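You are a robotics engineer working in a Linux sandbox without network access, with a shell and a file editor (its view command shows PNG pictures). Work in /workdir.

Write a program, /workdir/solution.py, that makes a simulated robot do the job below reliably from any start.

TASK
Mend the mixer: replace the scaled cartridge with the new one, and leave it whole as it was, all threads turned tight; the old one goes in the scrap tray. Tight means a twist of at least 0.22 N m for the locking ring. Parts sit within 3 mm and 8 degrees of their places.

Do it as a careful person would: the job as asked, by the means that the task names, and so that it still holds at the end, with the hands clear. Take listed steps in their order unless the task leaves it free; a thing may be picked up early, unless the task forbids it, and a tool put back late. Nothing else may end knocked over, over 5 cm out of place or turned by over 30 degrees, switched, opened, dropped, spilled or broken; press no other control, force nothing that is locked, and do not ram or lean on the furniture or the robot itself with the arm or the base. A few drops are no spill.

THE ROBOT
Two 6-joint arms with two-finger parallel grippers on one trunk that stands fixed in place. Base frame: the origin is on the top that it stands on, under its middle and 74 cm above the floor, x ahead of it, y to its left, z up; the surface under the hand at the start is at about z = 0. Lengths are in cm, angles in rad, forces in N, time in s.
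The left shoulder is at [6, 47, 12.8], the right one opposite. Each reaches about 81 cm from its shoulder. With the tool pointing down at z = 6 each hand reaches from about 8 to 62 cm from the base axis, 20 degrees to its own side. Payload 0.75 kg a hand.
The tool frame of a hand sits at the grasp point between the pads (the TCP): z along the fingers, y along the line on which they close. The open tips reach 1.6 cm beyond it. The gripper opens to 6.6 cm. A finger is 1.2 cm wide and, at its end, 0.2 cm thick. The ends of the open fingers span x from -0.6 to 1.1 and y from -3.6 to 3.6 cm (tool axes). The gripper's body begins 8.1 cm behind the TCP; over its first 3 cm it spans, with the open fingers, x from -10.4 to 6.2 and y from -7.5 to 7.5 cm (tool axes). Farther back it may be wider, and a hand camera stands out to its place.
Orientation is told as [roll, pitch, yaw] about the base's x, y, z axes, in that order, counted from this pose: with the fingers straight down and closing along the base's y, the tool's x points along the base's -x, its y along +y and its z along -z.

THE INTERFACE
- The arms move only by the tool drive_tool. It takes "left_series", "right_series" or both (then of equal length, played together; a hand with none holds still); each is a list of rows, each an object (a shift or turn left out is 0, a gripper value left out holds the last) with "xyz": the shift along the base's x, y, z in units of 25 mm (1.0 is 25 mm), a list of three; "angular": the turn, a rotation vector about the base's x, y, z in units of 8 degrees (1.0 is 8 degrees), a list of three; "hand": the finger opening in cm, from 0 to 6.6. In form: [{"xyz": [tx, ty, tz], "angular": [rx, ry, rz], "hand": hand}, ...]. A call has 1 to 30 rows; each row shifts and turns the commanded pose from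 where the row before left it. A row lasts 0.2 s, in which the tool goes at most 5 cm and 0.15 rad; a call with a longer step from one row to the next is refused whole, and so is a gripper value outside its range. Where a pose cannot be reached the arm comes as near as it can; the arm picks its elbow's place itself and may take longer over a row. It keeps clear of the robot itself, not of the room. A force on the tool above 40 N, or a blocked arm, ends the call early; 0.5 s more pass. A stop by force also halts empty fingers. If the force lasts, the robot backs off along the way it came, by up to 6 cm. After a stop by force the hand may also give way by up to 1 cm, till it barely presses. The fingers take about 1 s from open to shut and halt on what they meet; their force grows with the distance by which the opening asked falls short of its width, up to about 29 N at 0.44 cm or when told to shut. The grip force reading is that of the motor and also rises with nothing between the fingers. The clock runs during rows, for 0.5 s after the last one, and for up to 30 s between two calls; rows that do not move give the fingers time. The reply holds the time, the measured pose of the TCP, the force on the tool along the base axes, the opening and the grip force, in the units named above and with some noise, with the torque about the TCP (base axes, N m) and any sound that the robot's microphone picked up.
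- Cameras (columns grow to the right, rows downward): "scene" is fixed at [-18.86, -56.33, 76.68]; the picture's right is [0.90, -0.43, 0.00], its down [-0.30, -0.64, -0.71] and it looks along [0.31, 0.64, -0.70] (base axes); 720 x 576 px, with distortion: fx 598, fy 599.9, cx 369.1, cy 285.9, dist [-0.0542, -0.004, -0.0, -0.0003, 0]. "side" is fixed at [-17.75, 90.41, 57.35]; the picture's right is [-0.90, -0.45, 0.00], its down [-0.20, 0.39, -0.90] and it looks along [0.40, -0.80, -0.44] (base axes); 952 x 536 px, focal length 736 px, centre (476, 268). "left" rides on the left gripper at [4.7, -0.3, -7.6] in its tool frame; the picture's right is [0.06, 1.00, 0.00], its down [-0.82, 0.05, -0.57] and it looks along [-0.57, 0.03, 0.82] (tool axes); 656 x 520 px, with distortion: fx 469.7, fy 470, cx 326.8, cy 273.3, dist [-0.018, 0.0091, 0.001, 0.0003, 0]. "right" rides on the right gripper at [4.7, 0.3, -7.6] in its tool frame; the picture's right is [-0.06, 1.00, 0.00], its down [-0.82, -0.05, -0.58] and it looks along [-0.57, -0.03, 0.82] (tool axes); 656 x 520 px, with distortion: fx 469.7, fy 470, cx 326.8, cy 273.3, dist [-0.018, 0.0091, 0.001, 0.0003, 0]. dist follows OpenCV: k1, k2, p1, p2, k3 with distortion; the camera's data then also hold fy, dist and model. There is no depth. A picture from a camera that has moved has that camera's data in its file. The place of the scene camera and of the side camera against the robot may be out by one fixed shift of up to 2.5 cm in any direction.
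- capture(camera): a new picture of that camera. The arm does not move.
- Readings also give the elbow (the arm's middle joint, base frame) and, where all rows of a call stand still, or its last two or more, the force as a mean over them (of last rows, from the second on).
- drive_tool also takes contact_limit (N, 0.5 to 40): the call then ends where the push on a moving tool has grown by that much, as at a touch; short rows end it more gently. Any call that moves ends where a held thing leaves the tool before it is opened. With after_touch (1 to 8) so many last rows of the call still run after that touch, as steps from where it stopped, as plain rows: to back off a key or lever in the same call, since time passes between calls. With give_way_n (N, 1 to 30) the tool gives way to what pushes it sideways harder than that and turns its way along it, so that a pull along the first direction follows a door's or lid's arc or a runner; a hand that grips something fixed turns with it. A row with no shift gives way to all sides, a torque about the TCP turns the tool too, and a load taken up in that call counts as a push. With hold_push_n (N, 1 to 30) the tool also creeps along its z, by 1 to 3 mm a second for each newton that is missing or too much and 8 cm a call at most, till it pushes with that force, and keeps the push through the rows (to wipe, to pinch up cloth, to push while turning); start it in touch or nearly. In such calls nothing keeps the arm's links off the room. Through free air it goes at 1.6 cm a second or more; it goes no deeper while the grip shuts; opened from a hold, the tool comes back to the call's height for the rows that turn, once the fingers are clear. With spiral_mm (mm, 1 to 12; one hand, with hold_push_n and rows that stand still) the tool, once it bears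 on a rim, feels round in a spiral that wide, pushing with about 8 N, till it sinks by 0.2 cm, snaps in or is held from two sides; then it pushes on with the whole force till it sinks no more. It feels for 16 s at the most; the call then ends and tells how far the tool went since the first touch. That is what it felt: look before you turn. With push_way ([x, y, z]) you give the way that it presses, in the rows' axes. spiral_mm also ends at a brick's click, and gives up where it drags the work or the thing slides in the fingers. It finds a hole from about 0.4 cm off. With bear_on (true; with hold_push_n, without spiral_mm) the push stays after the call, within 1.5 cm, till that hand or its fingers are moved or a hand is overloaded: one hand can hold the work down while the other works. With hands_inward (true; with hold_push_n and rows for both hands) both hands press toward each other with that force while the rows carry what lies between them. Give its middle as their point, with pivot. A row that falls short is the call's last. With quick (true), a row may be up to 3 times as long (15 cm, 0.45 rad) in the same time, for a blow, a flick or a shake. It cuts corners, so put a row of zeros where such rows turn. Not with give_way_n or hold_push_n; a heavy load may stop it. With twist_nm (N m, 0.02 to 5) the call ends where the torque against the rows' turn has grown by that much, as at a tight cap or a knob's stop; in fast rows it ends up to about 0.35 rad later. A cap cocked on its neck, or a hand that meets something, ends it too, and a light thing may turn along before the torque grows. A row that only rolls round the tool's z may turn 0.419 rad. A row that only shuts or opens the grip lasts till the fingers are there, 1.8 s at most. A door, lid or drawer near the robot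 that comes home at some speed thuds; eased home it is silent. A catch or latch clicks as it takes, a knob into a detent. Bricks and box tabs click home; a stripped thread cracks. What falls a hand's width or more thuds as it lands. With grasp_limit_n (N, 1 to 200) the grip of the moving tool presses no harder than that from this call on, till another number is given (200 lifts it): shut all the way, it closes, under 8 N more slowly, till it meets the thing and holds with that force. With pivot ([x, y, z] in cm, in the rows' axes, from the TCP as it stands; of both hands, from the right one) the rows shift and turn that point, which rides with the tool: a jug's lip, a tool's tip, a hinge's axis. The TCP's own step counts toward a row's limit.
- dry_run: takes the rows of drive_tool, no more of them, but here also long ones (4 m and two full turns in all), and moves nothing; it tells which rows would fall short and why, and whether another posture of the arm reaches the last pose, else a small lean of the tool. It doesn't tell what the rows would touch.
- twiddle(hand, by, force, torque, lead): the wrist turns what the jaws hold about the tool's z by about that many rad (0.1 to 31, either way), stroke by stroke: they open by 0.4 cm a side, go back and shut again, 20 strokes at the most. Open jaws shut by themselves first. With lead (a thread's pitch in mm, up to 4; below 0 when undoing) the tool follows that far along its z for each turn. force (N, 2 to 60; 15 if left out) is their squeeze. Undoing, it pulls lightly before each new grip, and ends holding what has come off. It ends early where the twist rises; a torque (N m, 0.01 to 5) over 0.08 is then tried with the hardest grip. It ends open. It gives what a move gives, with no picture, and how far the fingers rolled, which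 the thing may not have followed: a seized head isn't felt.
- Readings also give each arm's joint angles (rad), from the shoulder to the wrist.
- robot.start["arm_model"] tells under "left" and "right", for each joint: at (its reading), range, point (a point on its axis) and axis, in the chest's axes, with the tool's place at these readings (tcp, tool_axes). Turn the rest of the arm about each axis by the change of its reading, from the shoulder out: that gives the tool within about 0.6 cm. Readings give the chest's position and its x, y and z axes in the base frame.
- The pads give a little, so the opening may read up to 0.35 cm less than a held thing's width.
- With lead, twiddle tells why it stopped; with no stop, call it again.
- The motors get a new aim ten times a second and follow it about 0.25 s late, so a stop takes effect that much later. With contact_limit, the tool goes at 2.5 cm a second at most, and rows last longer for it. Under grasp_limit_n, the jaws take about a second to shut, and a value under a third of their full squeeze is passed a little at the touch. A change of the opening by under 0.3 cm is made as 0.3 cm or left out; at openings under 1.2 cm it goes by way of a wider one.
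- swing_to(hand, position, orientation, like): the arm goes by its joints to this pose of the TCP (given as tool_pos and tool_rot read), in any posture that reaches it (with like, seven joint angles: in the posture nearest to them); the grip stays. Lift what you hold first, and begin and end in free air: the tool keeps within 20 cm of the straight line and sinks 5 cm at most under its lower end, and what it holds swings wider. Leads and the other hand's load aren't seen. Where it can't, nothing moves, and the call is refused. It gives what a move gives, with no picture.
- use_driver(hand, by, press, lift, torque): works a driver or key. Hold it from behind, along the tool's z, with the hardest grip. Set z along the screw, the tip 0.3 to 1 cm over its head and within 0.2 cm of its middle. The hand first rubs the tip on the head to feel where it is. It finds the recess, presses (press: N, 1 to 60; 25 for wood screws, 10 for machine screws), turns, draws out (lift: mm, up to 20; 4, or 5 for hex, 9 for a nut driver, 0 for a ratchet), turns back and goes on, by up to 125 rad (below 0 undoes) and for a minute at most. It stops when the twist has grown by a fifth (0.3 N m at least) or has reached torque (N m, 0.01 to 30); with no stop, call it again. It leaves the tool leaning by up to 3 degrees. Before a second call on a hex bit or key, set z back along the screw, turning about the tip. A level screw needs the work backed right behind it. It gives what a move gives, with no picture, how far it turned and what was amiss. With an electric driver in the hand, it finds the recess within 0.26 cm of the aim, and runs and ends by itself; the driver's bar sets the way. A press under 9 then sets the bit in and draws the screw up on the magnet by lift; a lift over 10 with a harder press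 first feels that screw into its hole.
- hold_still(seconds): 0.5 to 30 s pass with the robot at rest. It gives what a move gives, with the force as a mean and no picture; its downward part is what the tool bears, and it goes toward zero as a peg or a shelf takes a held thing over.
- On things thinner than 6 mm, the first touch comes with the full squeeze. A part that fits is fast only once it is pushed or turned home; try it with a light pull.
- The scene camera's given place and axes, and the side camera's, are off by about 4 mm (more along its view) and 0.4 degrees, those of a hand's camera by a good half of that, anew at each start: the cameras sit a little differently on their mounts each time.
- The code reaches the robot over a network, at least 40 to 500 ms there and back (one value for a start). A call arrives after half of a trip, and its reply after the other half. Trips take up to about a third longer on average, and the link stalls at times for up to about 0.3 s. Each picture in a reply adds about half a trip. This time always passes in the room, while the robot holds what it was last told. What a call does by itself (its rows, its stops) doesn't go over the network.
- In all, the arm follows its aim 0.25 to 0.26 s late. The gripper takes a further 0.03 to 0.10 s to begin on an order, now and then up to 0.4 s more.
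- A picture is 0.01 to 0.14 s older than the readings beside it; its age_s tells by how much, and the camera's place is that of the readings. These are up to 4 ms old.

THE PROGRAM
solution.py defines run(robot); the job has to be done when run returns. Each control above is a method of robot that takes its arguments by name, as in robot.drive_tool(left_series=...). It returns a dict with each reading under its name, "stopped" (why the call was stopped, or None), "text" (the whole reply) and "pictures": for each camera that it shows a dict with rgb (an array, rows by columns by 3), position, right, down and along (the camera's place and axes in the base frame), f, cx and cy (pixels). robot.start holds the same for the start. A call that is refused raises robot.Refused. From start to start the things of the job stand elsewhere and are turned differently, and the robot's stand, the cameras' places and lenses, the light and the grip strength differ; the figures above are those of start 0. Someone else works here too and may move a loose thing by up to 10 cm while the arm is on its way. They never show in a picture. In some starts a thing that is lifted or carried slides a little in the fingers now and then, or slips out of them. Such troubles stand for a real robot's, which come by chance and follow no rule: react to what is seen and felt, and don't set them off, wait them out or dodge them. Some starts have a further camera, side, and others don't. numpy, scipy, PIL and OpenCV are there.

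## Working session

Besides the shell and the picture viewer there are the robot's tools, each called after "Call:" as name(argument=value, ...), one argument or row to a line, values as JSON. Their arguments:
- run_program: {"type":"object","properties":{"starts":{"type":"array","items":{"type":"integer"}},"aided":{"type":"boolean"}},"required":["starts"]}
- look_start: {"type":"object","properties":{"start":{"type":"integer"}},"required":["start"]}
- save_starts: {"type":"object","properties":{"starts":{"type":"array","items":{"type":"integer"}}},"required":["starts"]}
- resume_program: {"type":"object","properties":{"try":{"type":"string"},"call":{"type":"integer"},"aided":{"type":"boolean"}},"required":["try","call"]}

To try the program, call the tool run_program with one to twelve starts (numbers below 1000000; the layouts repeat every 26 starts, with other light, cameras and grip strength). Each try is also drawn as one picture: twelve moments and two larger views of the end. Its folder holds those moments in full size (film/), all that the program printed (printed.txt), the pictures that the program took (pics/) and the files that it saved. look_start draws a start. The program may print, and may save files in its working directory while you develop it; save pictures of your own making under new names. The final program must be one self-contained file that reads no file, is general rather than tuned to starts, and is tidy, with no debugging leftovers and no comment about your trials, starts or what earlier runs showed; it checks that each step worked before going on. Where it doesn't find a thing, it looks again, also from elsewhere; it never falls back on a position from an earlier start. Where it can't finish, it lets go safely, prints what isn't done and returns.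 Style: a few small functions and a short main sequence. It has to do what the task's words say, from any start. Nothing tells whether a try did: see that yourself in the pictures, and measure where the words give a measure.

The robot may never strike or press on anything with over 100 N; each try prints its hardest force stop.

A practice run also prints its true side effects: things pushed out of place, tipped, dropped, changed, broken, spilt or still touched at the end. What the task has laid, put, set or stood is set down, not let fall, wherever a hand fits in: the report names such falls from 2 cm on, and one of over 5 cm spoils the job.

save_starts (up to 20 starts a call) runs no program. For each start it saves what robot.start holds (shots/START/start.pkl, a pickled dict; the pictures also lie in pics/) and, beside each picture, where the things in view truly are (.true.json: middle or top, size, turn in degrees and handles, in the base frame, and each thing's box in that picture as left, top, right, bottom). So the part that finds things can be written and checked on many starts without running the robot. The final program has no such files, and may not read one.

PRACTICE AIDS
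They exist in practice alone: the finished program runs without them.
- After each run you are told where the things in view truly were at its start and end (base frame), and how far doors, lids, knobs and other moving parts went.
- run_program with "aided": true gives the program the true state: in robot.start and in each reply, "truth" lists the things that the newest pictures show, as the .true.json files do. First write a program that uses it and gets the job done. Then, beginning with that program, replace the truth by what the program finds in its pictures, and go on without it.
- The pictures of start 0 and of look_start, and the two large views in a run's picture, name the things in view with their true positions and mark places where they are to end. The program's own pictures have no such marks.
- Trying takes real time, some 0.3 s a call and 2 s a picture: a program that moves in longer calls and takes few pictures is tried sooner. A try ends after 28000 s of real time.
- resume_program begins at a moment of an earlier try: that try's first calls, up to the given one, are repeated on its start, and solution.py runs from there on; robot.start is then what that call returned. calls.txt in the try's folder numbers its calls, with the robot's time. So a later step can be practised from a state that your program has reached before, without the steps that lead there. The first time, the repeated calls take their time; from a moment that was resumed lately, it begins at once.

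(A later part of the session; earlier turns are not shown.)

```bash
cd /workdir; cat src/d_vision.py src/e_bench.py
```

```text
# ---------------------------------------------------------------- seeing

SEEN = 0.66  # the least share of a part's outline that shows in a true find
CELLS = grid(60, 0.5)


def camera_pose(picture):
    return frame(picture["position"], [picture[axis] for axis in ("right", "down", "along")])


def cell_of(points):
    """The row and the column of CELLS at these points."""
    x, y, _ = np.moveaxis(np.clip(np.rint(2 * (points - CELLS[0, 0])), 0, len(CELLS) - 1).astype(int), -1, 0)
    return y, x


def sample(image, pixels):
    """The image's values at these pixels, zero outside of it."""
    count = pixels.size // 2
    table = np.resize(pixels.astype(np.float32), (count // 256 + 1, 256, 2))
    values = cv2.remap(image, table, None, cv2.INTER_LINEAR).reshape((-1,) + image.shape[2:])
    return values[:count].reshape(pixels.shape[:-1] + image.shape[2:])


class View:
    """A picture from a hand's camera, placed by the calibration of its arm."""

    def __init__(self, arm, picture):
        self.arm, self.q, self.opening, self.rgb = arm, arm.q, arm.opening, picture["rgb"]
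        self.focal = np.array([picture["f"], picture.get("fy", picture["f"])])
        self.centre = np.array([picture["cx"], picture["cy"]])
        self.distortion = np.array(picture.get("dist", np.zeros(5)), float)
        self.place()

    def place(self):
        self.tool = self.arm.tool_at(self.q)
        self.camera = self.tool @ self.arm.mount @ pose(self.arm.error[6:9], self.arm.error[9:12])
        self.eye = self.camera[:3, 3]

    def project(self, points):
        local = (points - self.eye) @ self.camera[:3, :3]
        x, y = np.clip(np.moveaxis(local[..., :2] / np.maximum(local[..., 2:], 1e-6), -1, 0), -1.1, 1.1)
        k1, k2, p1, p2, k3 = self.distortion
        r = x * x + y * y
        scale = 1 + r * (k1 + r * (k2 + r * k3)) + 2 * (p1 * y + p2 * x)
        return np.stack([x * scale + p2 * r, y * scale + p1 * r], -1) * self.focal + self.centre

    def at_height(self, pixels, z):
        flat = cv2.undistortPoints(((pixels - self.centre) / self.focal)[:, None], np.eye(3), self.distortion)
        rays = np.c_[flat[:, 0], np.ones(len(flat))] @ self.camera[:3, :3].T
        return self.eye + rays * (z - self.eye[2]) / rays[:, 2:]

    def colours(self, blur=1.0):
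        return cv2.GaussianBlur(self.rgb.astype(np.float32), (0, 0), blur)

    def tint(self, colour):
        """How strongly each pixel leans to this colour."""
        image = self.colours()
        return image @ np.float32(colour) / (image.sum(2) + 30)

    def shows(self, points):
        """Whether these points are in the picture, and behind neither the fingers nor the mixer."""
        pixels = self.project(points)
        column, row = np.moveaxis(pixels - self.centre, -1, 0)
        between_fingers = (row < -125) | (abs(column) < 21 * self.opening - 10 + 0.35 * np.maximum(0, row + 60))
        shown = between_fingers & ((pixels > 2) & (pixels < np.array(self.rgb.shape[1::-1]) - 3)).all(-1)
        low = shown & (points[..., 2] < 9)
        shown[low] = ~hidden_by_mixer(self, points[low])
        return shown & ((norm(points[..., :2], axis=-1) > 1.6) | (points[..., 2] > OLD.mouth))

    def edges(self, blur):
        """For each pixel a vector as long as its edge is strong, at twice the angle of that edge."""
        image = cv2.GaussianBlur(np.sqrt(self.rgb.astype(np.float32)), (0, 0), blur)
        gx, gy = (cv2.Sobel(image, -1, *order) * blur for order in ((1, 0), (0, 1)))
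        power = (gx * gx + gy * gy).sum(2, keepdims=True)
        return np.dstack([(gy * gy - gx * gx).sum(2), -2 * (gx * gy).sum(2)]) / (power + 1) ** 0.75


def score_of(find):
    return find[1]


def match(view, edges, shape, T, moves, gap=0.2):
    """For each of these small moves from T: how strong the edges along the outline are, and what share of it they support."""
    points, ways = shape.outline(apply(inv(T), view.eye), gap)
    pixels = view.project(apply(T, points))
    spacing = gap * view.focal[0] / norm(T[:3, 3] - view.eye)
    weights = 1 / np.exp(-(cdist(pixels, pixels) / (0.6 * spacing)) ** 2).sum(1)  # bits that coincide count once
    shown = weights * view.shows(apply(T, points))
    weights = shown / max(shown.sum(), 0.6 * weights.sum())
    run = view.project(apply(T, points + 0.02 * ways)) - pixels
    angle = 2 * np.arctan2(run[:, 1], run[:, 0])
    turns = Rotation.from_rotvec(moves[:, 3:]).as_matrix().transpose(0, 2, 1)
    moved = apply(T, (points - shape.middle) @ turns + shape.middle + moves[:, None, :3])
    strength = (sample(edges, view.project(moved)) * np.c_[np.cos(angle), np.sin(angle)]).sum(2)
    return strength @ weights, np.clip(strength / 1.3, 0, 1) @ weights


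def refine(view, shape, T, shift=0.2, rise=0.2, tilt=0.02, turn=0.06):
    """The pose near T, by about so much, in which the shape fits the picture best, and the share of it that shows."""
    spread = np.array([shift, shift, rise, tilt, tilt, turn if len(shape.boxes) else 0])
    if abs(T[2, 2]) < 0.5:
        spread = np.array([rise, shift, shift, turn, tilt, 5 * spread[5]])
    random, mean, scatter = np.random.default_rng(0), np.zeros(6), np.eye(6)
    for blur, rounds in ((3, 3), (2, 3), (1.2, 6)):
        edges = view.edges(blur)
        for _ in range(rounds):
            tries = random.multivariate_normal(mean, scatter, 400)
            scores, shares = match(view, edges, shape, shape.moved(T, mean * spread), (tries - mean) * spread)
            best = tries[np.argsort(scores - 0.01 * (tries ** 2).sum(1))[-40:]]
            mean, scatter = best.mean(0), 1.3 * np.cov(best.T)
    return shape.moved(T, mean * spread), shares[scores.argmax()]


def resting_poses(part):
    """The ways in which a part may stand or lie on the table; a round one keeps its yaw."""
    shape, yaws = part.shape, np.radians(np.arange(0, 360, 12))
    flips = (0,) if shape in (COLLAR, CARTRIDGE) else (0, np.pi)
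    ways = list(product({LEVER: yaws, CARTRIDGE: yaws[:8:2]}.get(shape, [0]), flips))
    ways += [(yaw, QUARTER) for yaw in yaws if shape is not LEVER]
    return [shape.resting(upright(ORIGIN, yaw + yaw_of(part.pose)) @ pose(turn=(0, tilt, 0))) for yaw, tilt in ways]


def on_table(view, part, near, reach):
    """The likeliest poses of a part on the table or the block, within reach of a place."""
    shape, edges = part.shape, view.edges(3)
    places = (near * [1, 1, 0] + grid(reach, 0.25)).reshape(-1, 3)
    places[(abs(places) < BLOCK).all(1), 2] = BLOCK[2]
    signs = norm(edges, axis=2) > 0.8 if part.colour is None else view.tint(part.colour) > 1
    middles = places + shape.middle
    apart = sample(distance_transform_edt(~signs).astype(np.float32), view.project(middles))
    likely = view.shows(middles) & (apart < 500 / norm(middles - view.eye, axis=1))
    likely &= cdist(middles, [other.middle for other in PARTS if other is not part]).min(1) > 2
    places, found = places[likely], []
    patches = np.round(places[:, :2] / 5) @ [1, 1000]
    for patch, rest in product(np.unique(patches), resting_poses(part)):
        group = places[patches == patch]
        T = pose(group.mean(0)) @ rest
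        scores = np.multiply(*match(view, edges, shape, T, np.c_[(group - group.mean(0)) @ T[:3, :3], 0 * group], 0.4))
        found.append((pose(group[scores.argmax()]) @ rest, scores.max()))
    return [T for T, _ in sorted(found, key=score_of)[-6:]]


def locate(view, part, near, reach):
    """The pose of a part that rests within reach of a place, and the share of its outline that shows."""
    fits = [refine(view, part.shape, T, rise=0.1, tilt=0.005, turn=0.12) for T in on_table(view, part, near, reach)]
    if norm(near[:2]) < 3:
        fits.append(refine(view, part.shape, pose(UP * part.seat), 0.12, 0.3))
        if score_of(fits[-1]) < SEEN:
            fits += [refine(view, part.shape, pose(UP * z), 0.3, 0.5, 0.15, 0.3) for z in np.arange(part.seat + 0.5, 17)]
        fits = [(T, share) for T, share in fits if not 5 < T[2, 3] < part.seat - 0.4]
    return max(fits, key=score_of, default=(part.pose, 0))


def lug_pose(view, T):
    """The cartridge's pose, known but for quarter turns, if its lug shows in outline."""
    for quarter in range(4):
        guess = turned(T, quarter * QUARTER)
        eye, tip = apply(inv(guess), view.eye), np.array([[-1.45, 0, 1.85]])
        if not BARREL.hides(tip, eye) and not BARREL.hides(tip, 2 * tip - eye):
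            if sample(view.tint(BLUE), view.project(apply(guess, tip))) > 1:
                return guess
    return None


def hidden_by_mixer(view, points):
    x, y, z = (points[..., None, :] + (view.eye - points)[..., None, :] * np.linspace(0, 1, 60)[:, None]).T
    arms = (x < 0) & (x > -11.5) & (abs(y) < 1.9) & (abs(z - 12.7) > 2.7) & (z > 5)
    return ((z < 18) & (arms | (np.hypot(x, y) < 2.9))).any(0).T


def tray_depth(view):
    """How far each cell lies inside the scrap tray, as far as that shows."""
    yellow = sample(view.tint(YELLOW), view.project(CELLS + UP * 1.6)) > 1
    regions, count = label(binary_opening(yellow & (norm(CELLS, axis=2) > 9), np.ones((2, 2))))
    depths = [np.zeros(regions.shape)]
    for region in (np.uint8(regions == number) for number in range(1, count + 1)):
        if region.sum() > 100:
            depths.append(distance_transform_edt(cv2.fillConvexPoly(region, cv2.convexHull(cv2.findNonZero(region)), 1), 0.5))
    return max(depths, key=np.max)


def find_dots(view, z):
    """The pixels of the handle's red and blue dot, if these show at about this height."""
    red, green, blue = np.moveaxis(view.colours(), 2, 0)
    total = red + green + blue + 30
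    blobs = []
    for mask in ((red - np.maximum(green, blue)) / total > 0.17, (blue - red) / total > 0.1):
        _, _, stats, centres = cv2.connectedComponentsWithStats(mask.astype(np.uint8))
        blobs.append(list(zip(centres[1:], stats[1:, 4])))
    for hot, hot_area in blobs[0]:
        for cold, cold_area in blobs[1]:
            pair = np.array([hot, cold])
            sized = all(0.05 < area / norm(hot - cold) ** 2 < 0.6 for area in (hot_area, cold_area))
            if sized and 0.55 < norm(np.subtract(*view.at_height(pair, z))) < 1.05:
                return pair
    return None


def handle_pose(view, dots, z):
    hot, cold = view.at_height(dots, z)
    return upright((hot + cold) / 2, np.arctan2(cold[0] - hot[0], hot[1] - cold[1])) @ pose(-DOTS.mean(0))


def block_edges(view, reach):
    """Points on the wooden block's outline, the pixels where that edge shows, and its normals there."""
    (a, b, height), along = BLOCK, np.linspace(-0.85, 0.85, 24)[:, None]
    sides = np.array([[a, 0, 0], [-a, 0, 0], [0, b, 0], [0, -b, 0]])
    points = np.vstack([side + along * sides[2 * (side[0] != 0)] + UP * height * (side @ (view.eye - side) < 0)
                        for side in sides])
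    outward = np.repeat(0.1 * np.sign(sides), len(along), 0)
    pixels = view.project(points)
    normals = (view.project(points + np.cross(UP, outward)) - pixels)[:, ::-1] * [1, -1]
    normals *= np.sign(np.sum(normals * (view.project(points + outward) - pixels), 1, keepdims=True))
    normals /= norm(normals, axis=1, keepdims=True) + 1e-9
    colours = view.colours(0.8)
    hue = 400 * colours @ np.float32([0.7, 0.3, -1]) / (colours.sum(2) + 30)  # blind to shade, but coarse
    wood, offsets = hue if reach > 3 else colours @ np.float32([1, 0.3, -1.1]), np.arange(-reach, reach + 0.1, 0.25)
    lines = pixels[:, None] + normals[:, None] * offsets[:, None]
    drop = sample(wood, lines - normals[:, None]) - sample(wood, lines + normals[:, None])
    best = drop.argmax(1)
    pixels = pixels + normals * offsets[best, None]
    lit = sample(colours.mean(2), pixels[:, None] + normals[:, None] * np.arange(-6, 7, 3)[:, None]).min(1) > 35
    good = (drop.max(1) > 8) & (abs(offsets[best]) < reach) & lit & ~hidden_by_mixer(view, points)
    return points[good], pixels[good], normals[good]


def calibrate(arm, views):
    """Fits the errors of the arm and its camera, and the place of the base, to views of the whole mixer."""
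    spread = np.r_[[0.035] * 6, [0.2] * 3, [0.005] * 3, 3, 3, 0.1]
    first, points = arm.error.copy(), DOTS + UP * HANDLE.seat
    dots = [find_dots(view, points[0, 2]) for view in views]

    def misfit(error, edges):
        arm.error = error
        errors = [(error - first) / spread]
        for view, pair, edge in zip(views, dots, edges):
            view.place()
            if pair is not None:
                errors.append(1.5 * (view.project(points) - pair).ravel())
            if edge:
                errors.append(0.5 * np.sum((view.project(edge[0]) - edge[1]) * edge[2], 1))
        return np.concatenate(errors)

    for reach in (0, 30, 15, 6, 3):
        edges = [reach and block_edges(view, reach) for view in views]
        fit = least_squares(misfit, arm.error, args=(edges,), loss="soft_l1", f_scale=1.5, x_scale=spread, max_nfev=15)
        errors = misfit(fit.x, edges)
    return len(errors), np.median(abs(errors))
# ---------------------------------------------------------------- the bench

def gripper(opening):
    """Points on the fingers, the rail, the cameras and the wrist, in the tool's frame."""
    joints = [(0.6, opening / 2 + 0.3, 1.6), (1.7, opening / 2 + 1.4, -1.7), (2.8, opening / 2 + 2.7, -5), (2, 7.5, -8.1),
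              (6.2, 2, -7.5), (4, 4, -WRIST), (-4, 4, -WRIST), (-10.4, 2, -11), (-2, 2, -9)]
    half = np.vstack([np.linspace(a, b, 3, endpoint=False) for a, b in zip(joints, joints[1:])])
    half = np.vstack([half, half[:10] * [-1, 1, 1]])
    return np.vstack([half, half * [1, -1, 1]])


def table_colours(view):
    """The logarithm of the colour that each cell shows, or nan where the view does not get there."""
    return np.where(view.shows(CELLS)[..., None], np.log(sample(view.colours(1.5), view.project(CELLS)) + 5), np.nan)


def map_table(views, base):
    """Which cells are bare, and how high the fixed things stand, from views all round the mixer."""
    colours = np.ma.masked_invalid([table_colours(view) for view in views])
    light = colours.mean(-1, keepdims=True)
    features = np.ma.concatenate([(colours - light) / 0.04, light / 0.55], -1)
    x, y, _ = np.moveaxis(CELLS, -1, 0)
    ahead, aside, _ = np.moveaxis(apply(inv(base), CELLS), -1, 0)
    usual = np.ma.median(np.ma.median(features, 0)[(np.hypot(x, y) < 28) & (ahead > 0)], 0)
    plain = (abs(features - usual).max(-1) < 1).mean(0)
    bare = binary_opening((plain >= 0.5).filled(False), np.ones((5, 5)))
    yellow = ((colours[..., 0] - colours[..., 2]).mean(0) > 0.7).filled(False)
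    block, pole = (abs(x) < BLOCK[0]) & (abs(y) < BLOCK[1]), np.hypot(ahead, aside)
    strange = (plain < 0.5).filled(False) & (distance_transform_edt(~block & ~yellow) > 4) & (pole > 8) & (ahead > 1)
    things = [(np.hypot(np.maximum(ahead, 0), aside) < 2.5, 50), (binary_opening(strange, np.ones((8, 8))), 27),
              (np.hypot(x, y) < 2.3, OLD.mouth), ((x < 0) & (x > -11.5) & (abs(y) < 1.5), 10), (pole < 4.7, 9),
              (block, BLOCK[2]), (~bare, 1)]
    return bare, np.select(*zip(*things), -1)


def park(arm):
    side = np.sign(arm.points[0, 1])
    arm.travel(arm.base @ tool_pose((16, 29 * side, 30), -side * 1.6))


class Bench:
    """The two arms, of which one works while the other is parked, and what stands on the table."""

    def __init__(self, robot):
        self.left, self.right = Arm(robot, "left"), Arm(robot, "right")
        self.arm = self.left
        self.bare = self.height = self.tray = None

    def call(self, arm):
        if arm is not self.arm:
            park(self.arm)
            self.arm = arm
        return arm

    def arm_for(self, at, first):
        """The arm that works best at a place; the one named first, if it can."""
        if norm(at[:2]) < 8:
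            return self.left
        return first if first.covers(at) else max(self.left, self.right, key=lambda arm: arm.ceiling(at))

    def owner(self, part):
        """The arm that brings a part to its place."""
        return self.arm_for(self.tray_middle, self.left) if part is OLD else self.left

    @property
    def tray_middle(self):
        return CELLS[self.tray > self.tray.max() - 0.4].mean(0)

    def room(self, poses, points, mover=None):
        """The clearance of these points, in each of these poses, from everything but the part that is being moved."""
        height = np.maximum(self.height, np.where(self.tray > 0, 2.8, -1))
        for part in PARTS:
            if part is not mover:
                top = apply(part.pose, part.shape.outline(apply(inv(part.pose), part.middle + 40 * UP))[0])
                np.maximum.at(height, cell_of(top), top[:, 2])
        field = distance_transform_edt(np.arange(36) > height[..., None], sampling=(0.5, 0.5, 1))
        x, y, z = np.moveaxis((np.array([apply(T, points) for T in poses]) - CELLS[0, 0]) * [2, 2, 1], -1, 0)
        return -np.log(np.exp(-3 * map_coordinates(field, [y, x, z], order=1, mode="nearest")).sum(-1)) / 3

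    def free_spot(self, part, path):
        """Where to set a part down by these tool poses: clear of everything, near the mixer, and in its owner's reach."""
        arm, rest = self.arm, path[-1] @ self.arm.held
        cells = CELLS[::3, ::3][distance_transform_edt(self.bare, 0.5)[::3, ::3] > 4]
        cells = [cell for cell in cells if arm.covers(cell) and self.owner(part).covers(cell) and norm(cell) < 32]
        spots = np.array([upright(cell, yaw) for cell in cells for yaw in np.radians(np.arange(0, 360, 45))])
        if cells:
            bulk = [apply(T, gripper(OPEN)) for T in path] + [apply(rest, part.shape.outline(40 * UP, 1)[0])]
            outward = spots[:, :3, 3] - arm.shoulder
            merit = np.minimum(self.room(spots, np.vstack(bulk), part), 2.5) - 0.04 * abs(norm(outward, axis=1) - 38)
            merit += 0.1 * spots[:, 0, 0] - 0.03 * norm(spots[:, :3, 3], axis=1) + 0.04 * np.minimum(spots[:, 0, 3] + 4, 0)
            merit -= 0.02 * abs(np.sum(spots[:, :3, :3] @ (rest[:3, 2] * [1, 1, 0]) * outward, 1))  # a lying part lies across
            for other in PARTS:
                merit -= 0.2 * np.maximum(0, 8 - norm(spots[:, :3, 3] - other.middle, axis=1)) * (other is not part)
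            for spot in spots[np.argsort(-merit)]:
                if all(arm.reaches(spot @ T) for T in path):
                    return spot
        raise Trouble(f"there is no free place for the {part.name}")


def lookout(arm, yaw, z):
    """A pose from which the hand's camera sees the whole mixer, or None."""
    for back in range(6, 26, 2):
        pitch = np.clip(np.arctan2(back + 4.7, z - 1.4) - 0.62, 0, 0.4)
        T = upright(UP * z, yaw) @ tool_pose((-back, 0, 0), 0, -pitch)
        if arm.stretch(T) < REACH - 1:
            return T if arm.reaches(T) else None
    return None


def views_from(arm, poses):
    views = []
    for T in poses:
        if T is not None:
            arm.move(T)
            views.append(arm.look())
    return views


def find_mixer(arm):
    """Ties the arm to the mixer's frame, roughly, by the dots on the handle."""
    z = HANDLE.seat + DOTS[0, 2]
    for at, yaw in (((16, 22, 32), -90), ((16, 14, 30), -90), ((8, 16, 32), -45), ((22, 18, 32), -130), ((16, 30, 32), -90)):
        view, = views_from(arm, [tool_pose(at, np.radians(yaw))])
        dots = find_dots(view, z)
        if dots is not None:
            base = inv(handle_pose(view, dots, z))
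            arm.error[12:] = base[0, 3], base[1, 3], yaw_of(base)
            return view
    raise Failure("the mixer is nowhere to be seen")


def survey(bench):
    """Calibrates both arms on the mixer, maps the table, and finds the new cartridge and the tray."""
    left, right = bench.left, bench.right
    right.swing((20, -30, 34), 0)
    left.swing((20, 30, 34), 0)
    views = [find_mixer(left)]
    rounds = ((-225, 28), (-180, 22), (-135, 28), (-90, 21), (-45, 27), (0, 22), (45, 25), (90, 22))
    views += views_from(left, [lookout(left, np.radians(yaw), z) for yaw, z in rounds])
    calibrate(left, views + views_from(left, [tool_pose(21 * UP, np.radians(yaw)) for yaw in (70, -20, -110, -200)]))
    views += views_from(left, [tool_pose((-3, 8, 30), np.radians(yaw)) for yaw in (-200, -150, -40, 20, 80)])
    bench.bare, bench.height = map_table(views, left.base)
    bench.call(right).error[12:] = left.error[12:]
    rounds = ((-35, 26), (-15, 19), (0, 28), (25, 19), (50, 26), (10, 22))
    others = views_from(right, [lookout(right, bearing(-right.shoulder) + np.radians(yaw), z) for yaw, z in rounds])
    calibrate(right, others)
    bench.call(left)
    views += others + [right.look()]
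    for part in PARTS:
        part.pose = pose(UP * part.seat)
    NEW.pose, _ = max((locate(view, NEW, np.array([0, -8, 0]), 32) for view in views), key=score_of)
    bench.tray = max(map(tray_depth, views), key=np.max)
```

```bash
cd /workdir; cat src/f_handling.py src/g_mixer.py; cat dev/hook.py dev/s.sh dev/o.sh dev/build.sh
```

```text
# ---------------------------------------------------------------- finding, taking and setting down

PAD = 0.8  # from the TCP to where the pads bear on a part


def look_at(bench, arm, at, z, turn=0.0, back=2):
    """A view of a place from about this height, turned so far from the arm's own bearing; None if it cannot get there."""
    T = upright(at * [1, 1, 0], bearing(at - arm.shoulder) + turn) @ tool_pose((-back, 0, 0))
    T = raised(T, min(max(z, 21 * (norm(T[:2, 3]) < 13)), arm.ceiling(T[:3, 3]) - 0.5))
    ahead = apply(inv(arm.base), T[:3, 3])[0]
    if T[2, 3] < 8 or ahead < -3 or not arm.reaches(T) or bench.room([T], gripper(OPEN), arm.load) < 0.3:
        return None
    bench.call(arm).travel(T, None if arm.load else OPEN)
    return arm.look()


def look_closely(bench, part, at):
    """The pose of a part about a place, the share of it that shows, and the view; from a second side if the first fails."""
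    finds = [(None, 0, None)]
    for turn in (0, 1.6):
        view = look_at(bench, bench.arm_for(at, bench.owner(part)), at, 15, turn)
        finds += [(*locate(view, part, at, 3), view)] if view else []
        if score_of(finds[-1]) > SEEN:
            break
    return max(finds, key=score_of)


def look_round(bench, part, centre):
    """Places where views from all round a centre seem to show a part."""
    views = [look_at(bench, bench.arm_for(centre, bench.arm), centre, 25, turn, 0) for turn in (-2.4, -0.8, 0.8, 2.4)]
    places = [ORIGIN] if norm(centre[:2]) < 9 else []
    for T, share in [locate(view, part, centre, 25) for view in views if view]:
        place = apply(T, part.shape.middle)
        places += [place] if share > 0.5 and all(norm((place - other)[:2]) > 1.5 for other in places) else []
    return places


def search(bench, part):
    """Finds a part at its last place or, if it has gone, ever farther round that; returns the close view that shows it."""
    last = part.middle
    best = look_closely(bench, part, last)
    for centre in [last, *last + circle(20, 0, 6)]:
        if score_of(best) < (0.9 if part.fallen else SEEN):
            finds = [look_closely(bench, part, place) for place in look_round(bench, part, centre)]
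            best, part.fallen = max([best, *finds], key=score_of), False
    if score_of(best) < SEEN:
        raise Failure(f"the {part.name} is nowhere to be seen")
    (part.pose, _, view), part.fallen = best, False
    bench.call(view.arm)
    return view


def find_lug(bench):
    """Looks down on the new cartridge from one side after another, till its lug shows."""
    turns = wrapped(yaw_of(NEW.pose) + np.arange(4) * QUARTER - bearing(NEW.middle - bench.arm.shoulder))
    for turn in sorted(turns, key=abs):
        view = look_at(bench, bench.arm, NEW.middle, 14.5, np.clip(turn, -2.7, 2.7), 1)
        found, share = locate(view, NEW, NEW.middle, 2) if view else (None, 0)
        lug = lug_pose(view, found) if share > SEEN else None
        if lug is not None:
            NEW.pose = lug
            return
    raise Trouble("the new cartridge's lug does not show")


def grasp_pose(part, turn, lean=0.0):
    """The tool's pose round a part, turned against it and leaning, with the tips clear of what it rests on."""
    heading = bearing(part.pose[:3, 2 * part.lying])
    T = tool_pose(apply(part.pose, UP * (part.grip - PAD)), heading + turn, lean) @ pose(-PAD * UP)
    floor = (part.pose - part.shape.resting(part.pose))[2, 3]
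    return raised(T, max(0, floor + 1.85 - T[2, 3]))


def rest_of(held):
    """By how many quarter turns a held part is off upright when it is set down, and the tool's lean for that."""
    angle = np.arctan2(-held[0, 2], -held[2, 2])
    quarters = np.ceil(abs(angle) / QUARTER - 0.6)
    return quarters, np.sign(angle) * quarters * QUARTER - angle


def best_grasp(bench, part):
    """The turn and lean of a grasp that has room, and from which the part can be fitted or be stood up."""
    arm, grasps = bench.arm, []
    turns = np.radians(np.arange(-180, 180, 180 if part is HANDLE or part.lying else 15))
    for turn, lean in product(turns, [0] if part.standing else [0, QUARTER / 2, -QUARTER / 2]):
        T = grasp_pose(part, turn, lean)
        held = inv(T) @ part.pose
        fits = arm is not bench.left or not part.standing or arm.reaches(tool_pose(UP * (part.seat + part.grip), turn))
        if fits and arm.reaches(T) and not (part is HANDLE and held[2, 0] > 0.3):
            grasps.append((turn, lean, T, (part is not OLD) * rest_of(held)[0] + 0.3 * abs(lean) + 0.1 * abs(turn)))
    if not grasps:
        raise Trouble(f"the {arm.side} hand does not get at the {part.name}")
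    _, _, poses, costs = zip(*grasps)
    return grasps[np.argmax(np.minimum(bench.room(poses, gripper(part.width + 2), part), 1.5) - costs)][:2]


def close_on(arm, part):
    """Grips the part; goes a little higher if the fingers have caught what is under it, lower if nothing."""
    for _ in range(3):
        arm.relieve()
        arm.grip(0)
        if abs(arm.opening - part.width) < 0.35:
            arm.load, arm.held = part, inv(arm.tool) @ part.pose
            return
        goal = raised(arm.tool, 0.25 * np.sign(arm.opening - part.width))
        arm.grip(part.width + 2)
        arm.move(raised(goal, 1.5))
        arm.descend(goal, 0.5)
    raise Trouble(f"the fingers missed the {part.name}")


def let_go(arm):
    arm.relieve()
    part, arm.load = arm.load, None
    part.pose = arm.tool @ arm.held
    arm.grip(part.width + 2)
    arm.move(arm.tool @ pose(-4 * UP))


def reach_for(bench, part):
    """Brings the fingers round a part, following it by sight, and grips it."""
    arm = bench.arm
    if part is NEW and part.standing and not part.mounted and arm is bench.left:
        find_lug(bench)
    grasp = best_grasp(bench, part)
    arm.travel(grasp_pose(part, *grasp) @ pose(-4 * UP), part.width + 2)
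    for back in (1.5, 0):
        found, share = refine(arm.look(), part.shape, part.pose, shift=0.3, rise=0.1, tilt=0.005)
        if share < SEEN - 0.2:
            raise Trouble(f"the {part.name} is no longer there")
        part.pose = found
        goal = grasp_pose(part, *grasp) @ pose(-back * UP)
        if not arm.descend(goal, 0.7) and (arm.tool - goal)[2, 3] > 0.5:
            arm.move(raised(arm.tool, 4))
            raise Trouble(f"the hand met something on its way to the {part.name}")
    arm.settle(goal)
    close_on(arm, part)


def way_down(arm):
    """Tool poses that bring the load to rest over the origin, as nearly upright as may be."""
    quarters, lean = rest_of(arm.held)
    if arm.load is HANDLE and quarters == 1:  # the lever's tip stays on the table, and the hub rolls over in the fingers
        arc = [(np.sign(lean) * (8 * np.cos(angle) - 2 * angle - 7.2), 8 * np.sin(angle) + 0.3, np.sign(lean) * (angle - 0.25))
               for angle in np.linspace(1.3, 0.25, 6)]
        return [tool_pose((x, 0, z), 0, lean) for x, z, lean in arc]
    return [raised(arm.load.shape.resting(tool_pose(ORIGIN, 0, lean) @ arm.held) @ inv(arm.held), 1)]


def set_down(arm, path):
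    """Follows these tool poses, lowers the load till it is borne, and lets go."""
    arm.travel(raised(path[0], 4))
    arm.descend(path[0], 1.5)
    for T in path[1:]:
        arm.move(T)
    arm.lower(7)
    if not -2.5 < (arm.tool - path[-1])[2, 3] < 0.5:
        raise Trouble(f"the {arm.load.name} did not come to stand")
    let_go(arm)


def set_aside(bench):
    """Stands whatever the hand holds on a free spot."""
    if bench.arm.load:
        path = way_down(bench.arm)
        set_down(bench.arm, bench.free_spot(bench.arm.load, path) @ path)


def bin_it(bench):
    """Sets the held cartridge down in the tray, if that is still in this arm's reach."""
    arm = bench.arm
    for z, turn in ((14, 0), (24, 0), (24, 1.5), (24, -1.5)):
        view = look_at(bench, arm, bench.tray_middle, z, turn, 7)
        if view and tray_depth(view).max() > 3:
            bench.tray = tray_depth(view)
            spot = upright(bench.tray_middle + 0.4 * UP, bearing(bench.tray_middle - arm.shoulder))
            spots = [turned(spot, turn) @ way_down(arm)[0] for turn in (0, QUARTER, -QUARTER)]
            for T in filter(arm.reaches, spots):
                return set_down(arm, [T])
    raise Trouble("the scrap tray is not where this arm gets at it")
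# ---------------------------------------------------------------- work on the mixer

def roll(arm, angle, **options):
    """Rolls the wrist to this angle, following the thread."""
    lead = PITCH * (angle - arm.q[5]) / (2 * np.pi) if arm.load is RING else 0
    aim = arm.aim + arm.joints_for(raised(arm.tool, lead)) - arm.q
    arm.drive(np.r_[aim[:5], angle], **options)


def regrip(arm, angle):
    """Lets go of the ring, rolls the wrist to this angle and grips the ring again."""
    RING.pose, arm.load = pose(UP * (arm.tool @ arm.held)[2, 3]), None
    arm.grip(5.4)
    roll(arm, angle)
    arm.settle(grasp_pose(RING, yaw_of(arm.tool)))
    close_on(arm, RING)


def unscrew(arm):
    for _ in range(9):
        regrip(arm, -ROLL_RANGE)
        roll(arm, ROLL_RANGE)
        z, aim = arm.tool[2, 3], arm.aim
        for _ in range(5):
            arm.push(UP * 0.3)
            if arm.tool[2, 3] > z + 0.5:
                return
            if arm.force[2] < -12:
                break
        arm.drive(aim)
    let_go(arm)
    raise Trouble("the locking ring does not come off its thread")


def tighten(arm, running):
    """Turns on by a degree at a time; tells whether the twist got well over the least asked."""
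    peak = arm.twist
    for _ in range(10):
        if peak < running + 0.33:
            arm.drive(arm.aim - [0, 0, 0, 0, 0, 0.02])
            peak = max(peak, arm.twist)
    arm.drive(np.r_[arm.aim[:5], arm.q[5]])
    return peak > running + 0.27


def screw_down(arm):
    """Turns the ring down, stroke by stroke, till it is tight."""
    running = None  # the twist that reads while the ring turns freely
    for _ in range(9):
        regrip(arm, ROLL_RANGE)
        arm.push(-0.15 * UP)
        for angle in np.linspace(ROLL_RANGE - 0.3, 0.1 - ROLL_RANGE, 4):
            roll(arm, angle, twist_nm=0.25)
            running = running or arm.twist
            if (arm.stopped or arm.twist > running + 0.1) and tighten(arm, running):
                return True
    return False


def lift(arm, height):
    """Draws the held part straight up."""
    start = arm.tool
    for rise in np.arange(0.6, height + 1):
        arm.move(raised(start, rise))
        if arm.force[2] < -25:
            arm.move(start)
            let_go(arm)
            raise Trouble("what the hand holds does not come off")


def clear_of_mixer(part):
    """The height of a part's foot at which it is free of the mixer."""
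    return 1 + (part.mouth if part.shape is CARTRIDGE else OLD.seat + 6.6)


def take(bench, part):
    """Takes a part from the mixer or from the table."""
    arm, part.fitted = bench.arm, False
    reach_for(bench, part)
    if not part.mounted:
        return arm.move(raised(arm.tool, 4))
    if part is RING:
        unscrew(arm)
    return lift(arm, clear_of_mixer(part) - part.pose[2, 3])


def check_hold(arm):
    """Measures where the part now is in the fingers; one that has tipped there has to be taken anew."""
    part = arm.load
    found, share = refine(arm.look(), part.shape, arm.tool @ arm.held, rise=0.3, tilt=0.03)
    if share < SEEN - 0.2 or found[2, 2] < np.cos(0.12):
        raise Trouble(f"the {part.name} is askew in the fingers")
    level = arm.tool @ arm.held
    level = turned(level, wrapped(yaw_of(found) - yaw_of(level)))
    arm.held = inv(arm.tool) @ pose(apply(found, part.shape.middle) - apply(level, part.shape.middle)) @ level


def goes_home(arm, goal):
    """Lowers the held part; a keyed one that hangs is turned a little to and fro, a clipped one is pressed till it snaps."""
    part = arm.load
    arm.lower(9)
    for angle in arm.aim[5] + np.radians([-4, 4, -8, 8]):
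        if len(part.shape.boxes) and (arm.tool - goal)[2, 3] > 0.25 and "snap" not in arm.sounds:
            roll(arm, angle)
            arm.lower(9)
    if (arm.tool - goal)[2, 3] > {NEW: 0.25, RING: 0.9}.get(part, 0.5):
        return False
    if part in (HANDLE, SHROUD):
        if "snap" not in arm.sounds:
            arm.lower(28)
        return "snap" in arm.sounds
    return True


def put_on(arm, part):
    """Lines the held part up over its seat and lowers it there; where it catches, lifts it and tries a hair to one side."""
    seat = pose(UP * part.seat)
    arm.travel(raised(seat @ inv(arm.held), clear_of_mixer(part) + 0.3 - part.seat))
    for count in range(6):
        check_hold(arm)
        goal = pose(0.07 * np.sqrt(count) * np.array([np.cos(2.4 * count), np.sin(2.4 * count), 0])) @ seat @ inv(arm.held)
        mouth = raised(goal, part.mouth - part.seat + 0.3)
        if arm.descend(mouth, 0.6):
            arm.settle(mouth)
            if goes_home(arm, goal):
                arm.relieve()
                part.fitted = part is not RING or screw_down(arm)
                return let_go(arm)
        lift(arm, max(1, (mouth - arm.tool)[2, 3] + 1))
    raise Trouble(f"the {part.name} does not go home")


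# ---------------------------------------------------------------- the job

def remove(bench, part):
    search(bench, part)
    if not part.mounted:
        return True
    return take(bench, part)


def scrap(bench, part):
    if tray_depth(search(bench, part))[cell_of(part.middle)] > 1 and part.middle[2] < 4.5:
        return True
    take(bench, part)
    return bench.arm is bench.owner(part) and bin_it(bench)


def refit(bench, part):
    search(bench, part)
    if part.fitted and norm(part.pose[:3, 3] - UP * part.seat) < 0.35:
        return True
    take(bench, part)
    return bench.arm is bench.left and part.pose[2, 2] > 0.99 and put_on(bench.arm, part)


def insist(step, bench, part):
    """Repeats a step, each time from what is then seen, till it reports its part in place."""
    for _ in range(12):
        try:
            set_aside(bench)
            if step(bench, part):
                return
        except Trouble as trouble:
            print(f"Once more, as {trouble}.")
    raise Failure(f"the {part.name} does not get to its place")


def withdraw(bench):
    for action in (set_aside, lambda bench: bench.arm.load and let_go(bench.arm), lambda bench: park(bench.arm)):
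        try:
            action(bench)
        except Trouble as trouble:
            print(f"On withdrawing, {trouble}.")


def run(robot):
    steps = [(remove, HANDLE), (remove, SHROUD), (remove, LIMITER), (remove, RING), (scrap, OLD),
             (refit, NEW), (refit, RING), (refit, LIMITER), (refit, SHROUD), (refit, HANDLE)]
    bench = Bench(robot)
    try:
        survey(bench)
        while steps:
            step, part = steps[0]
            insist(step, bench, part)
            del steps[0]
        print("The mixer is mended.")
    except (Failure, Trouble, robot.Refused) as failure:
        print(f"Stopped, as {failure}. Not done:", ", ".join(f"{step.__name__} the {part.name}" for step, part in steps))
    withdraw(bench)
"""dev logging around sol.py"""
import sys,pickle,time,traceback,inspect,numpy as np,cv2
import sol
from sol import *
np.set_printoptions(precision=2,suppress=True,linewidth=200)
VIEWS=[];CALLS=[];STATE={};FITS=[];LAST={}
KEY={'handle':'handle','shroud':'shroud','heat limiter':'limiter','locking ring':'locking','scaled cartridge':'scaled','new cartridge':'new'}
def where():
    f=sys._getframe(2); names=[]
    while f:
        if f.f_code.co_filename.endswith(('sol.py','solution.py')) and f.f_code.co_name not in('run','drive','read','look','<genexpr>','<module>','<listcomp>','<lambda>','insist'): names.append(f.f_code.co_name)
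        f=f.f_back
    return '>'.join(names[::-1])
def true_pose(o):
    n=o['name']; M=STATE['M']
    return pose(np.array(o['centre'])-M,UP*np.radians(o['yaw']+90))@pose([3 if 'handle' in n else .15 if 'cartridge' in n else 0,0,-o['size'][2]/2])
def short(o):
    T=true_pose(o); return f"{o['name'].split()[-1] if 'cartr' not in o['name'] else o['name'][:3]} {T[:3,3]} yaw={wrapped(yaw_of(T))*57.3:.0f} tilt={o.get('tilt')}"
def note(truth):
    if not truth: return
    STATE['truth']=truth
    if 'M' not in STATE:
        o=[o for o in truth if 'shroud' in o['name']]
        if not o: return
        STATE['M']=np.array(o[0]['centre'])*[1,1,0]
    out=[]
    for o in truth:
        if any(k in o['name'] for k in list(KEY.values())+['tray']):
            s=short(o)
            if LAST.get(o['name'])!=s: out.append(s)
            LAST[o['name']]=s
    return ' | '.join(out)
def install(robot,verbose=True):
    sys.stdout=open('out.txt','w',buffering=1); STATE['t0']=time.time()
    print(note(robot.start.get('truth')))
    read,look=Arm.read,Arm.look
    def read2(self,r):
        load=self.load
        try: read(self,r)
        finally:
          if hasattr(self,'aim'):
            STATE['n']=STATE.get('n',0)+1; STATE[self.side]=self
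            T=self.tool; w=where(); tr=note(r.get('truth'))
            CALLS.append(dict(n=STATE['n'],side=self.side,t=r['t'],q=self.q,aim=self.aim,F=self.force,T=np.array(r[self.side+'_torque']),w=self.opening,where=w,stopped=r['stopped'],tool=T,truth=r.get('truth'),load=load and load.name,held=self.held))
            extra={k:str(v)[:300] for k,v in r.items() if k in('stopped','heard') and v}; odd=[l for l in r['text'].split('\n') if any(x in l for x in('short','reach','clear','could'))]; extra.update({'odd':odd} if odd else {})
            foot=f" foot={(T@self.held)[:3,3]}" if load else ''
            if verbose: print(f"#{STATE['n']} {self.side[0]} {r['t']:.0f} {w} p={T[:3,3]} tilt={np.degrees(T[:2,2]).round(1)} yaw={np.degrees(yaw_of(T)):.0f} F={self.force} Tz={self.twist} w={self.opening}{foot}",extra or '',('T: '+tr) if tr else '')
    def look2(self):
        cap=self.robot.capture; got={}
        class P:
            def capture(_,**k): got.update(cap(**k)); return got
        robot=self.robot; self.robot=P()
        try: v=look(self)
        finally: self.robot=robot
        STATE['n']=STATE.get('n',0)+1
        v.tag=where(); v.truth=got.get('truth'); v.opening=self.opening; v.n=STATE['n']; v.i=len(VIEWS); VIEWS.append(v); tr=note(v.truth)
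        if verbose: print(f"#{STATE['n']} VIEW {len(VIEWS)-1} {v.tag}",('T: '+tr) if tr else '')
        return v
    Arm.read,Arm.look=read2,look2
    Arm.__getstate__=lambda s:{k:v for k,v in s.__dict__.items() if k not in('robot','reply','load')}
    def wrap(name):
        f=getattr(sol,name)
        def g(*a,**k):
            STATE['depth']=STATE.get('depth',0)+1
            try: r=f(*a,**k)
            finally: STATE['depth']-=1
            if not STATE['depth']:
                if name in('refine','locate'):
                    shape=a[1].shape if name=='locate' else a[1]; T=r[0]
                    FITS.append(dict(view=a[0].i,shape=shape,T=T,score=r[1],kind=name,prior=a[2] if name=='refine' else a[1].pose,part=a[1].name if name=='locate' else None))
                    print(f'   {name} {a[1].name[-7:] if name=="locate" else ""} v{a[0].i} {T[:3,3]} yaw={np.degrees(yaw_of(T)):.1f} tilt={np.degrees(T[:2,2]).round(1)} up={T[2,2]:.1f} score={r[1]:.2f}')
                elif name=='lug_pose': print('   lug',None if r is None else np.degrees(yaw_of(r)))
                elif name=='calibrate': print('   calibrate',r,np.degrees(a[0].error[:6]),a[0].error[6:])
                else: print('  ',name,r)
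            return r
        setattr(sol,name,g)
    for n in('refine','locate','lug_pose','calibrate','best_grasp'): wrap(n)
    init=Bench.__init__
    def init2(self,*a): init(self,*a); STATE['bench']=self
    Bench.__init__=init2
def dump(**k):
    for v in VIEWS: v.rgb=None if 0 else v.rgb
    pickle.dump(dict(views=VIEWS,calls=CALLS,fits=FITS,L=STATE.get('left'),R=STATE.get('right'),bench=STATE.get('bench'),M=STATE.get('M'),parts=[(p.pose,None) for p in PARTS],**k),open('log.pkl','wb'))
    print('END real',round(time.time()-STATE['t0']),'calls',STATE.get('n'))
def go(robot,f):
    install(robot)
    try: f(robot)
    except BaseException: traceback.print_exc(file=sys.stdout)
    finally: dump(start=robot.start.get('truth'))
#!/bin/bash
# s.sh RUN [START]: one line per step + troubles
for d in /workdir/runs/$1_start${2:-*}; do echo "== $(basename $d)"; python3 - $d/out.txt <<'P'
import sys,re
n='';last=None;out=[]
for l in open(sys.argv[1]):
    m=re.match(r'#(\d+) (\S+) (\d+) (\w+)(>(\w+))?',l)
    if m:
        n=m.group(1)
        if 'stopped' in l and 'twist' not in l and 'torque' not in l: out.append(f"#{n} {m.group(4)}>{m.group(6)} "+re.search(r"'stopped': '(.{0,110})",l).group(1)[17:])
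        if 'crack' in l: out.append(f'#{n} CRACK')
    elif re.match(r'Once|Stopped|The mixer|On with|END|Traceback|\w+Error|sol\.|DROP|NOTE',l): out.append(f'#{n} '+l.strip()[:170])
prev=None;c=0
for o in out:
    k=o.split(' ',1)[1]
    if k==prev: print(' '+o.split(' ')[0],end='')
    else: print(('\n' if prev else '')+'  '+o,end='')
    prev=k
print()
P
done
#!/bin/bash
# o.sh RUN START [from to]: compact log
f=/workdir/runs/$1_start$2/out.txt
sed -E -e 's/  +/ /g; s/\[ /[/g; s/ \]/]/g; s/ tilt=None//g; s/>(move|grip)//; s/([a-z_]+>)+([a-z_]+>[a-z_]+ )/\2/; s/np.float64//g; s/tilt=/t/g; s/yaw=/y/g; s/ p=/ /; s/score=/s/' $f | grep -vE '^ *(File|~|\^|try:|Traceback|self\.|raise)' | awk -v a=${3:-0} -v b=${4:-99999} '/^#/{n=substr($1,2)+0} n>=a&&n<=b' | cut -c1-${W:-330}
#!/bin/bash
# joins src/*.py into dev/sol.py
cd /workdir; python3 - <<'P'
import glob
open('dev/sol.py','w').write('\n\n'.join(open(f).read() for f in sorted(glob.glob('src/*.py'))))
P
```

```bash
cd /workdir; dev/build.sh; cat solution.py; nproc
```

```text
import sys; sys.path.insert(0,'/workdir/dev')
import hook, sol
def run(robot): hook.go(robot, sol.run)
2
```

Call:
run_program(
  starts=[0,5,7,13,1,18],
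  aided=true,
)

```text
start 0: the program ran to its end; ended at 860 s after 627 calls; force stops 0; side effects: none; picture: runs/023_start0/film.png
truly, at the start (base frame, cm): new cartridge middle [23.8, -2.8, 3.3], turned -170.0 degrees; mixer shroud middle [16.0, 7.0, 13.0], turned -90.0 degrees; mixer handle middle [13.0, 7.0, 16.5], turned -90.0 degrees; scrap top [11.6, -23.1, 0.4], turned 97.0 degrees; mixer leaflet middle [46.0, 37.6, 13.3], turned -86.0 degrees; scrap tray middle [11.6, -23.1, 1.4], turned 97.0 degrees; marker pen middle [49.0, -26.0, 0.9], turned -15.0 degrees
truly, at the end (base frame, cm): new cartridge middle [15.8, 7.0, 13.5], turned -86.0 degrees; mixer shroud middle [16.0, 7.0, 13.0], turned -91.0 degrees; mixer handle middle [13.0, 7.1, 16.5], turned -92.0 degrees; scaled cartridge middle [11.2, -26.3, 3.7], turned -14.0 degrees; scrap top [11.6, -23.1, 0.4], turned 97.0 degrees; scrap tray middle [11.6, -23.1, 1.4], turned 97.0 degrees; mixer leaflet middle [46.0, 37.6, 13.3], turned -86.0 degrees; marker pen middle [49.0, -26.0, 0.9], turned -15.0 degrees

start 5: the program ran to its end; ended at 1039 s after 594 calls; force stops 0; side effects: none; picture: runs/023_start5/film.png
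truly, at the start (base frame, cm): new cartridge middle [7.1, -19.3, 3.3], turned 154.0 degrees; mixer shroud middle [16.0, 12.0, 13.0], turned -90.0 degrees; mixer handle middle [13.0, 12.0, 16.5], turned -90.0 degrees; scrap top [18.6, -5.9, 0.4], turned 87.0 degrees; mixer leaflet middle [37.1, 32.0, 13.3], turned -91.0 degrees; notebook middle [47.0, -36.0, 0.7], turned -82.0 degrees
truly, at the end (base frame, cm): new cartridge middle [15.9, 12.0, 13.5], turned -88.0 degrees; mixer shroud middle [16.0, 12.0, 13.0], turned -90.0 degrees; mixer handle middle [13.0, 11.7, 16.5], turned -85.0 degrees; scaled cartridge middle [17.6, -2.5, 3.7], turned -167.0 degrees; scrap top [18.6, -5.9, 0.4], turned 87.0 degrees; mixer leaflet middle [37.1, 32.0, 13.3], turned -91.0 degrees; scrap tray middle [18.6, -5.9, 1.4], turned 87.0 degrees; notebook middle [47.0, -36.0, 0.7], turned -82.0 degrees

start 7: the program ran to its end; ended at 1109 s after 708 calls; force stops 0; side effects: none; picture: runs/023_start7/film.png
truly, at the start (base frame, cm): new cartridge middle [5.8, -13.6, 3.3], turned 79.0 degrees; mixer shroud middle [16.0, 2.0, 13.0], turned -90.0 degrees; mixer handle middle [13.0, 2.0, 16.5], turned -90.0 degrees; scrap top [20.0, -33.0, 0.4], turned -94.0 degrees; mixer leaflet middle [32.1, 36.9, 13.3], turned -88.0 degrees; notebook middle [47.0, -46.0, 0.7], turned -82.0 degrees; scrap tray middle [20.0, -33.0, 1.4], turned -94.0 degrees; marker pen middle [49.0, -31.0, 0.9], turned -15.0 degrees
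truly, at the end (base frame, cm): new cartridge middle [15.8, 2.0, 13.5], turned -92.0 degrees; mixer shroud middle [16.0, 2.0, 13.0], turned -89.0 degrees; mixer handle middle [13.0, 2.1, 16.4], turned -91.0 degrees; scaled cartridge middle [20.2, -32.1, 3.7], turned -50.0 degrees; scrap top [20.0, -33.0, 0.4], turned -94.0 degrees; mixer leaflet middle [32.1, 36.9, 13.3], turned -88.0 degrees; scrap tray middle [20.0, -33.0, 1.4], turned -94.0 degrees; marker pen middle [49.0, -31.0, 0.9], turned -15.0 degrees

start 13: the program ran to its end; ended at 823 s after 597 calls; force stops 0; side effects: none; picture: runs/023_start13/film.png
truly, at the start (base frame, cm): new cartridge middle [1.8, 14.9, 3.3], turned -48.0 degrees; mixer shroud middle [16.0, 12.0, 13.0], turned -90.0 degrees; mixer handle middle [13.0, 12.0, 16.5], turned -90.0 degrees; scrap top [15.3, -13.2, 0.4], turned -127.0 degrees; mixer leaflet middle [39.9, 37.9, 13.3], turned -110.0 degrees; notebook middle [47.0, -36.0, 0.7], turned -82.0 degrees
truly, at the end (base frame, cm): new cartridge middle [15.9, 12.0, 13.5], turned -92.0 degrees; mixer shroud middle [16.0, 12.0, 13.0], turned -90.0 degrees; mixer handle middle [13.0, 12.1, 16.5], turned -92.0 degrees; scaled cartridge middle [14.0, -17.0, 3.7], turned -15.0 degrees; scrap top [15.3, -13.2, 0.4], turned -127.0 degrees; scrap tray middle [15.3, -13.2, 1.4], turned -127.0 degrees; mixer leaflet middle [39.9, 37.9, 13.3], turned -110.0 degrees; notebook middle [47.0, -36.0, 0.7], turned -82.0 degrees; marker pen middle [49.0, -21.0, 0.9], turned -15.0 degrees

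start 1: the program ran to its end; ended at 966 s after 568 calls; force stops 0; side effects: none; picture: runs/023_start1/film.png
truly, at the start (base frame, cm): new cartridge middle [9.3, -5.0, 3.3], turned 5.0 degrees; mixer shroud middle [16.0, 12.0, 13.0], turned -90.0 degrees; mixer handle middle [13.0, 12.0, 16.5], turned -90.0 degrees; scrap top [19.0, -13.9, 0.4], turned -108.0 degrees; mixer leaflet middle [40.0, 49.9, 13.3], turned -79.0 degrees; notebook middle [47.0, -36.0, 0.7], turned -82.0 degrees
truly, at the end (base frame, cm): new cartridge middle [9.3, -5.0, 3.3], turned 5.0 degrees; heat limiter middle [14.6, 25.4, 0.5], turned -150.0 degrees; locking ring middle [23.1, 28.5, 1.4], turned 1.0 degrees; mixer shroud middle [29.4, 9.0, 2.2], turned -89.0 degrees; mixer handle middle [27.3, 20.1, 1.2], turned -133.0 degrees; scaled cartridge middle [17.4, -17.6, 3.7], turned -14.0 degrees; scrap top [19.0, -13.9, 0.4], turned -108.0 degrees; scrap tray middle [19.0, -13.9, 1.4], turned -108.0 degrees; mixer leaflet middle [40.0, 49.9, 13.3], turned -79.0 degrees; notebook middle [47.0, -36.0, 0.7], turned -82.0 degrees

start 18: the program ran to its end; ended at 602 s after 364 calls; force stops 0; side effects: none; picture: runs/023_start18/film.png
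truly, at the start (base frame, cm): new cartridge middle [5.2, 7.9, 3.3], turned -2.0 degrees; mixer shroud middle [16.0, 12.0, 13.0], turned -90.0 degrees; mixer handle middle [13.0, 12.0, 16.5], turned -90.0 degrees; scrap top [20.0, -23.0, 0.4], turned -94.0 degrees; mixer leaflet middle [43.9, 39.5, 13.3], turned -83.0 degrees; notebook middle [47.0, -36.0, 0.7], turned -82.0 degrees; scrap tray middle [20.0, -23.0, 1.4], turned -94.0 degrees
truly, at the end (base frame, cm): new cartridge middle [5.2, 7.9, 3.3], turned -2.0 degrees; heat limiter middle [14.4, 25.0, 0.5], turned -150.0 degrees; locking ring middle [14.3, -1.9, 1.4], turned 89.0 degrees; mixer shroud middle [29.3, 11.9, 2.2], turned -90.0 degrees; mixer handle middle [24.6, 26.9, 1.2], turned -178.0 degrees; scaled cartridge middle [23.0, -19.1, 3.7], turned -29.0 degrees; scrap top [20.0, -23.0, 0.4], turned -94.0 degrees; scrap tray middle [20.0, -23.0, 1.4], turned -94.0 degrees; mixer leaflet middle [43.9, 39.5, 13.3], turned -83.0 degrees; notebook middle [47.0, -36.0, 0.7], turned -82.0 degrees; marker pen middle [49.0, -21.0, 0.9], turned -15.0 degrees
```

```bash
cd /workdir; dev/s.sh 023
```

```text
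== 023_start0
  #626 The mixer is mended.
  #627 END real 475 calls 627
== 023_start1
  #338 Once more, as the new cartridge is no longer there. #347
  #376 Once more, as the fingers missed the new cartridge. #403 #430 #457
  #467 Once more, as the new cartridge is no longer there.
  #496 Once more, as the fingers missed the new cartridge. #523
  #532 Once more, as the new cartridge is no longer there. #540
  #567 Once more, as the fingers missed the new cartridge.
  #567 Stopped, as the new cartridge does not get to its place. Not done: refit the new cartridge, refit the locking ring, refit the heat limiter, refit the shroud, refit the ha
  #568 END real 488 calls 568
== 023_start13
  #596 The mixer is mended.
  #597 END real 453 calls 597
== 023_start18
  #363 Stopped, as the new cartridge is nowhere to be seen. Not done: refit the new cartridge, refit the locking ring, refit the heat limiter, refit the shroud, refit the handle
  #364 END real 356 calls 364
== 023_start5
  #593 The mixer is mended.
  #594 END real 500 calls 594
== 023_start7
  #707 The mixer is mended.
  #708 END real 548 calls 708
```

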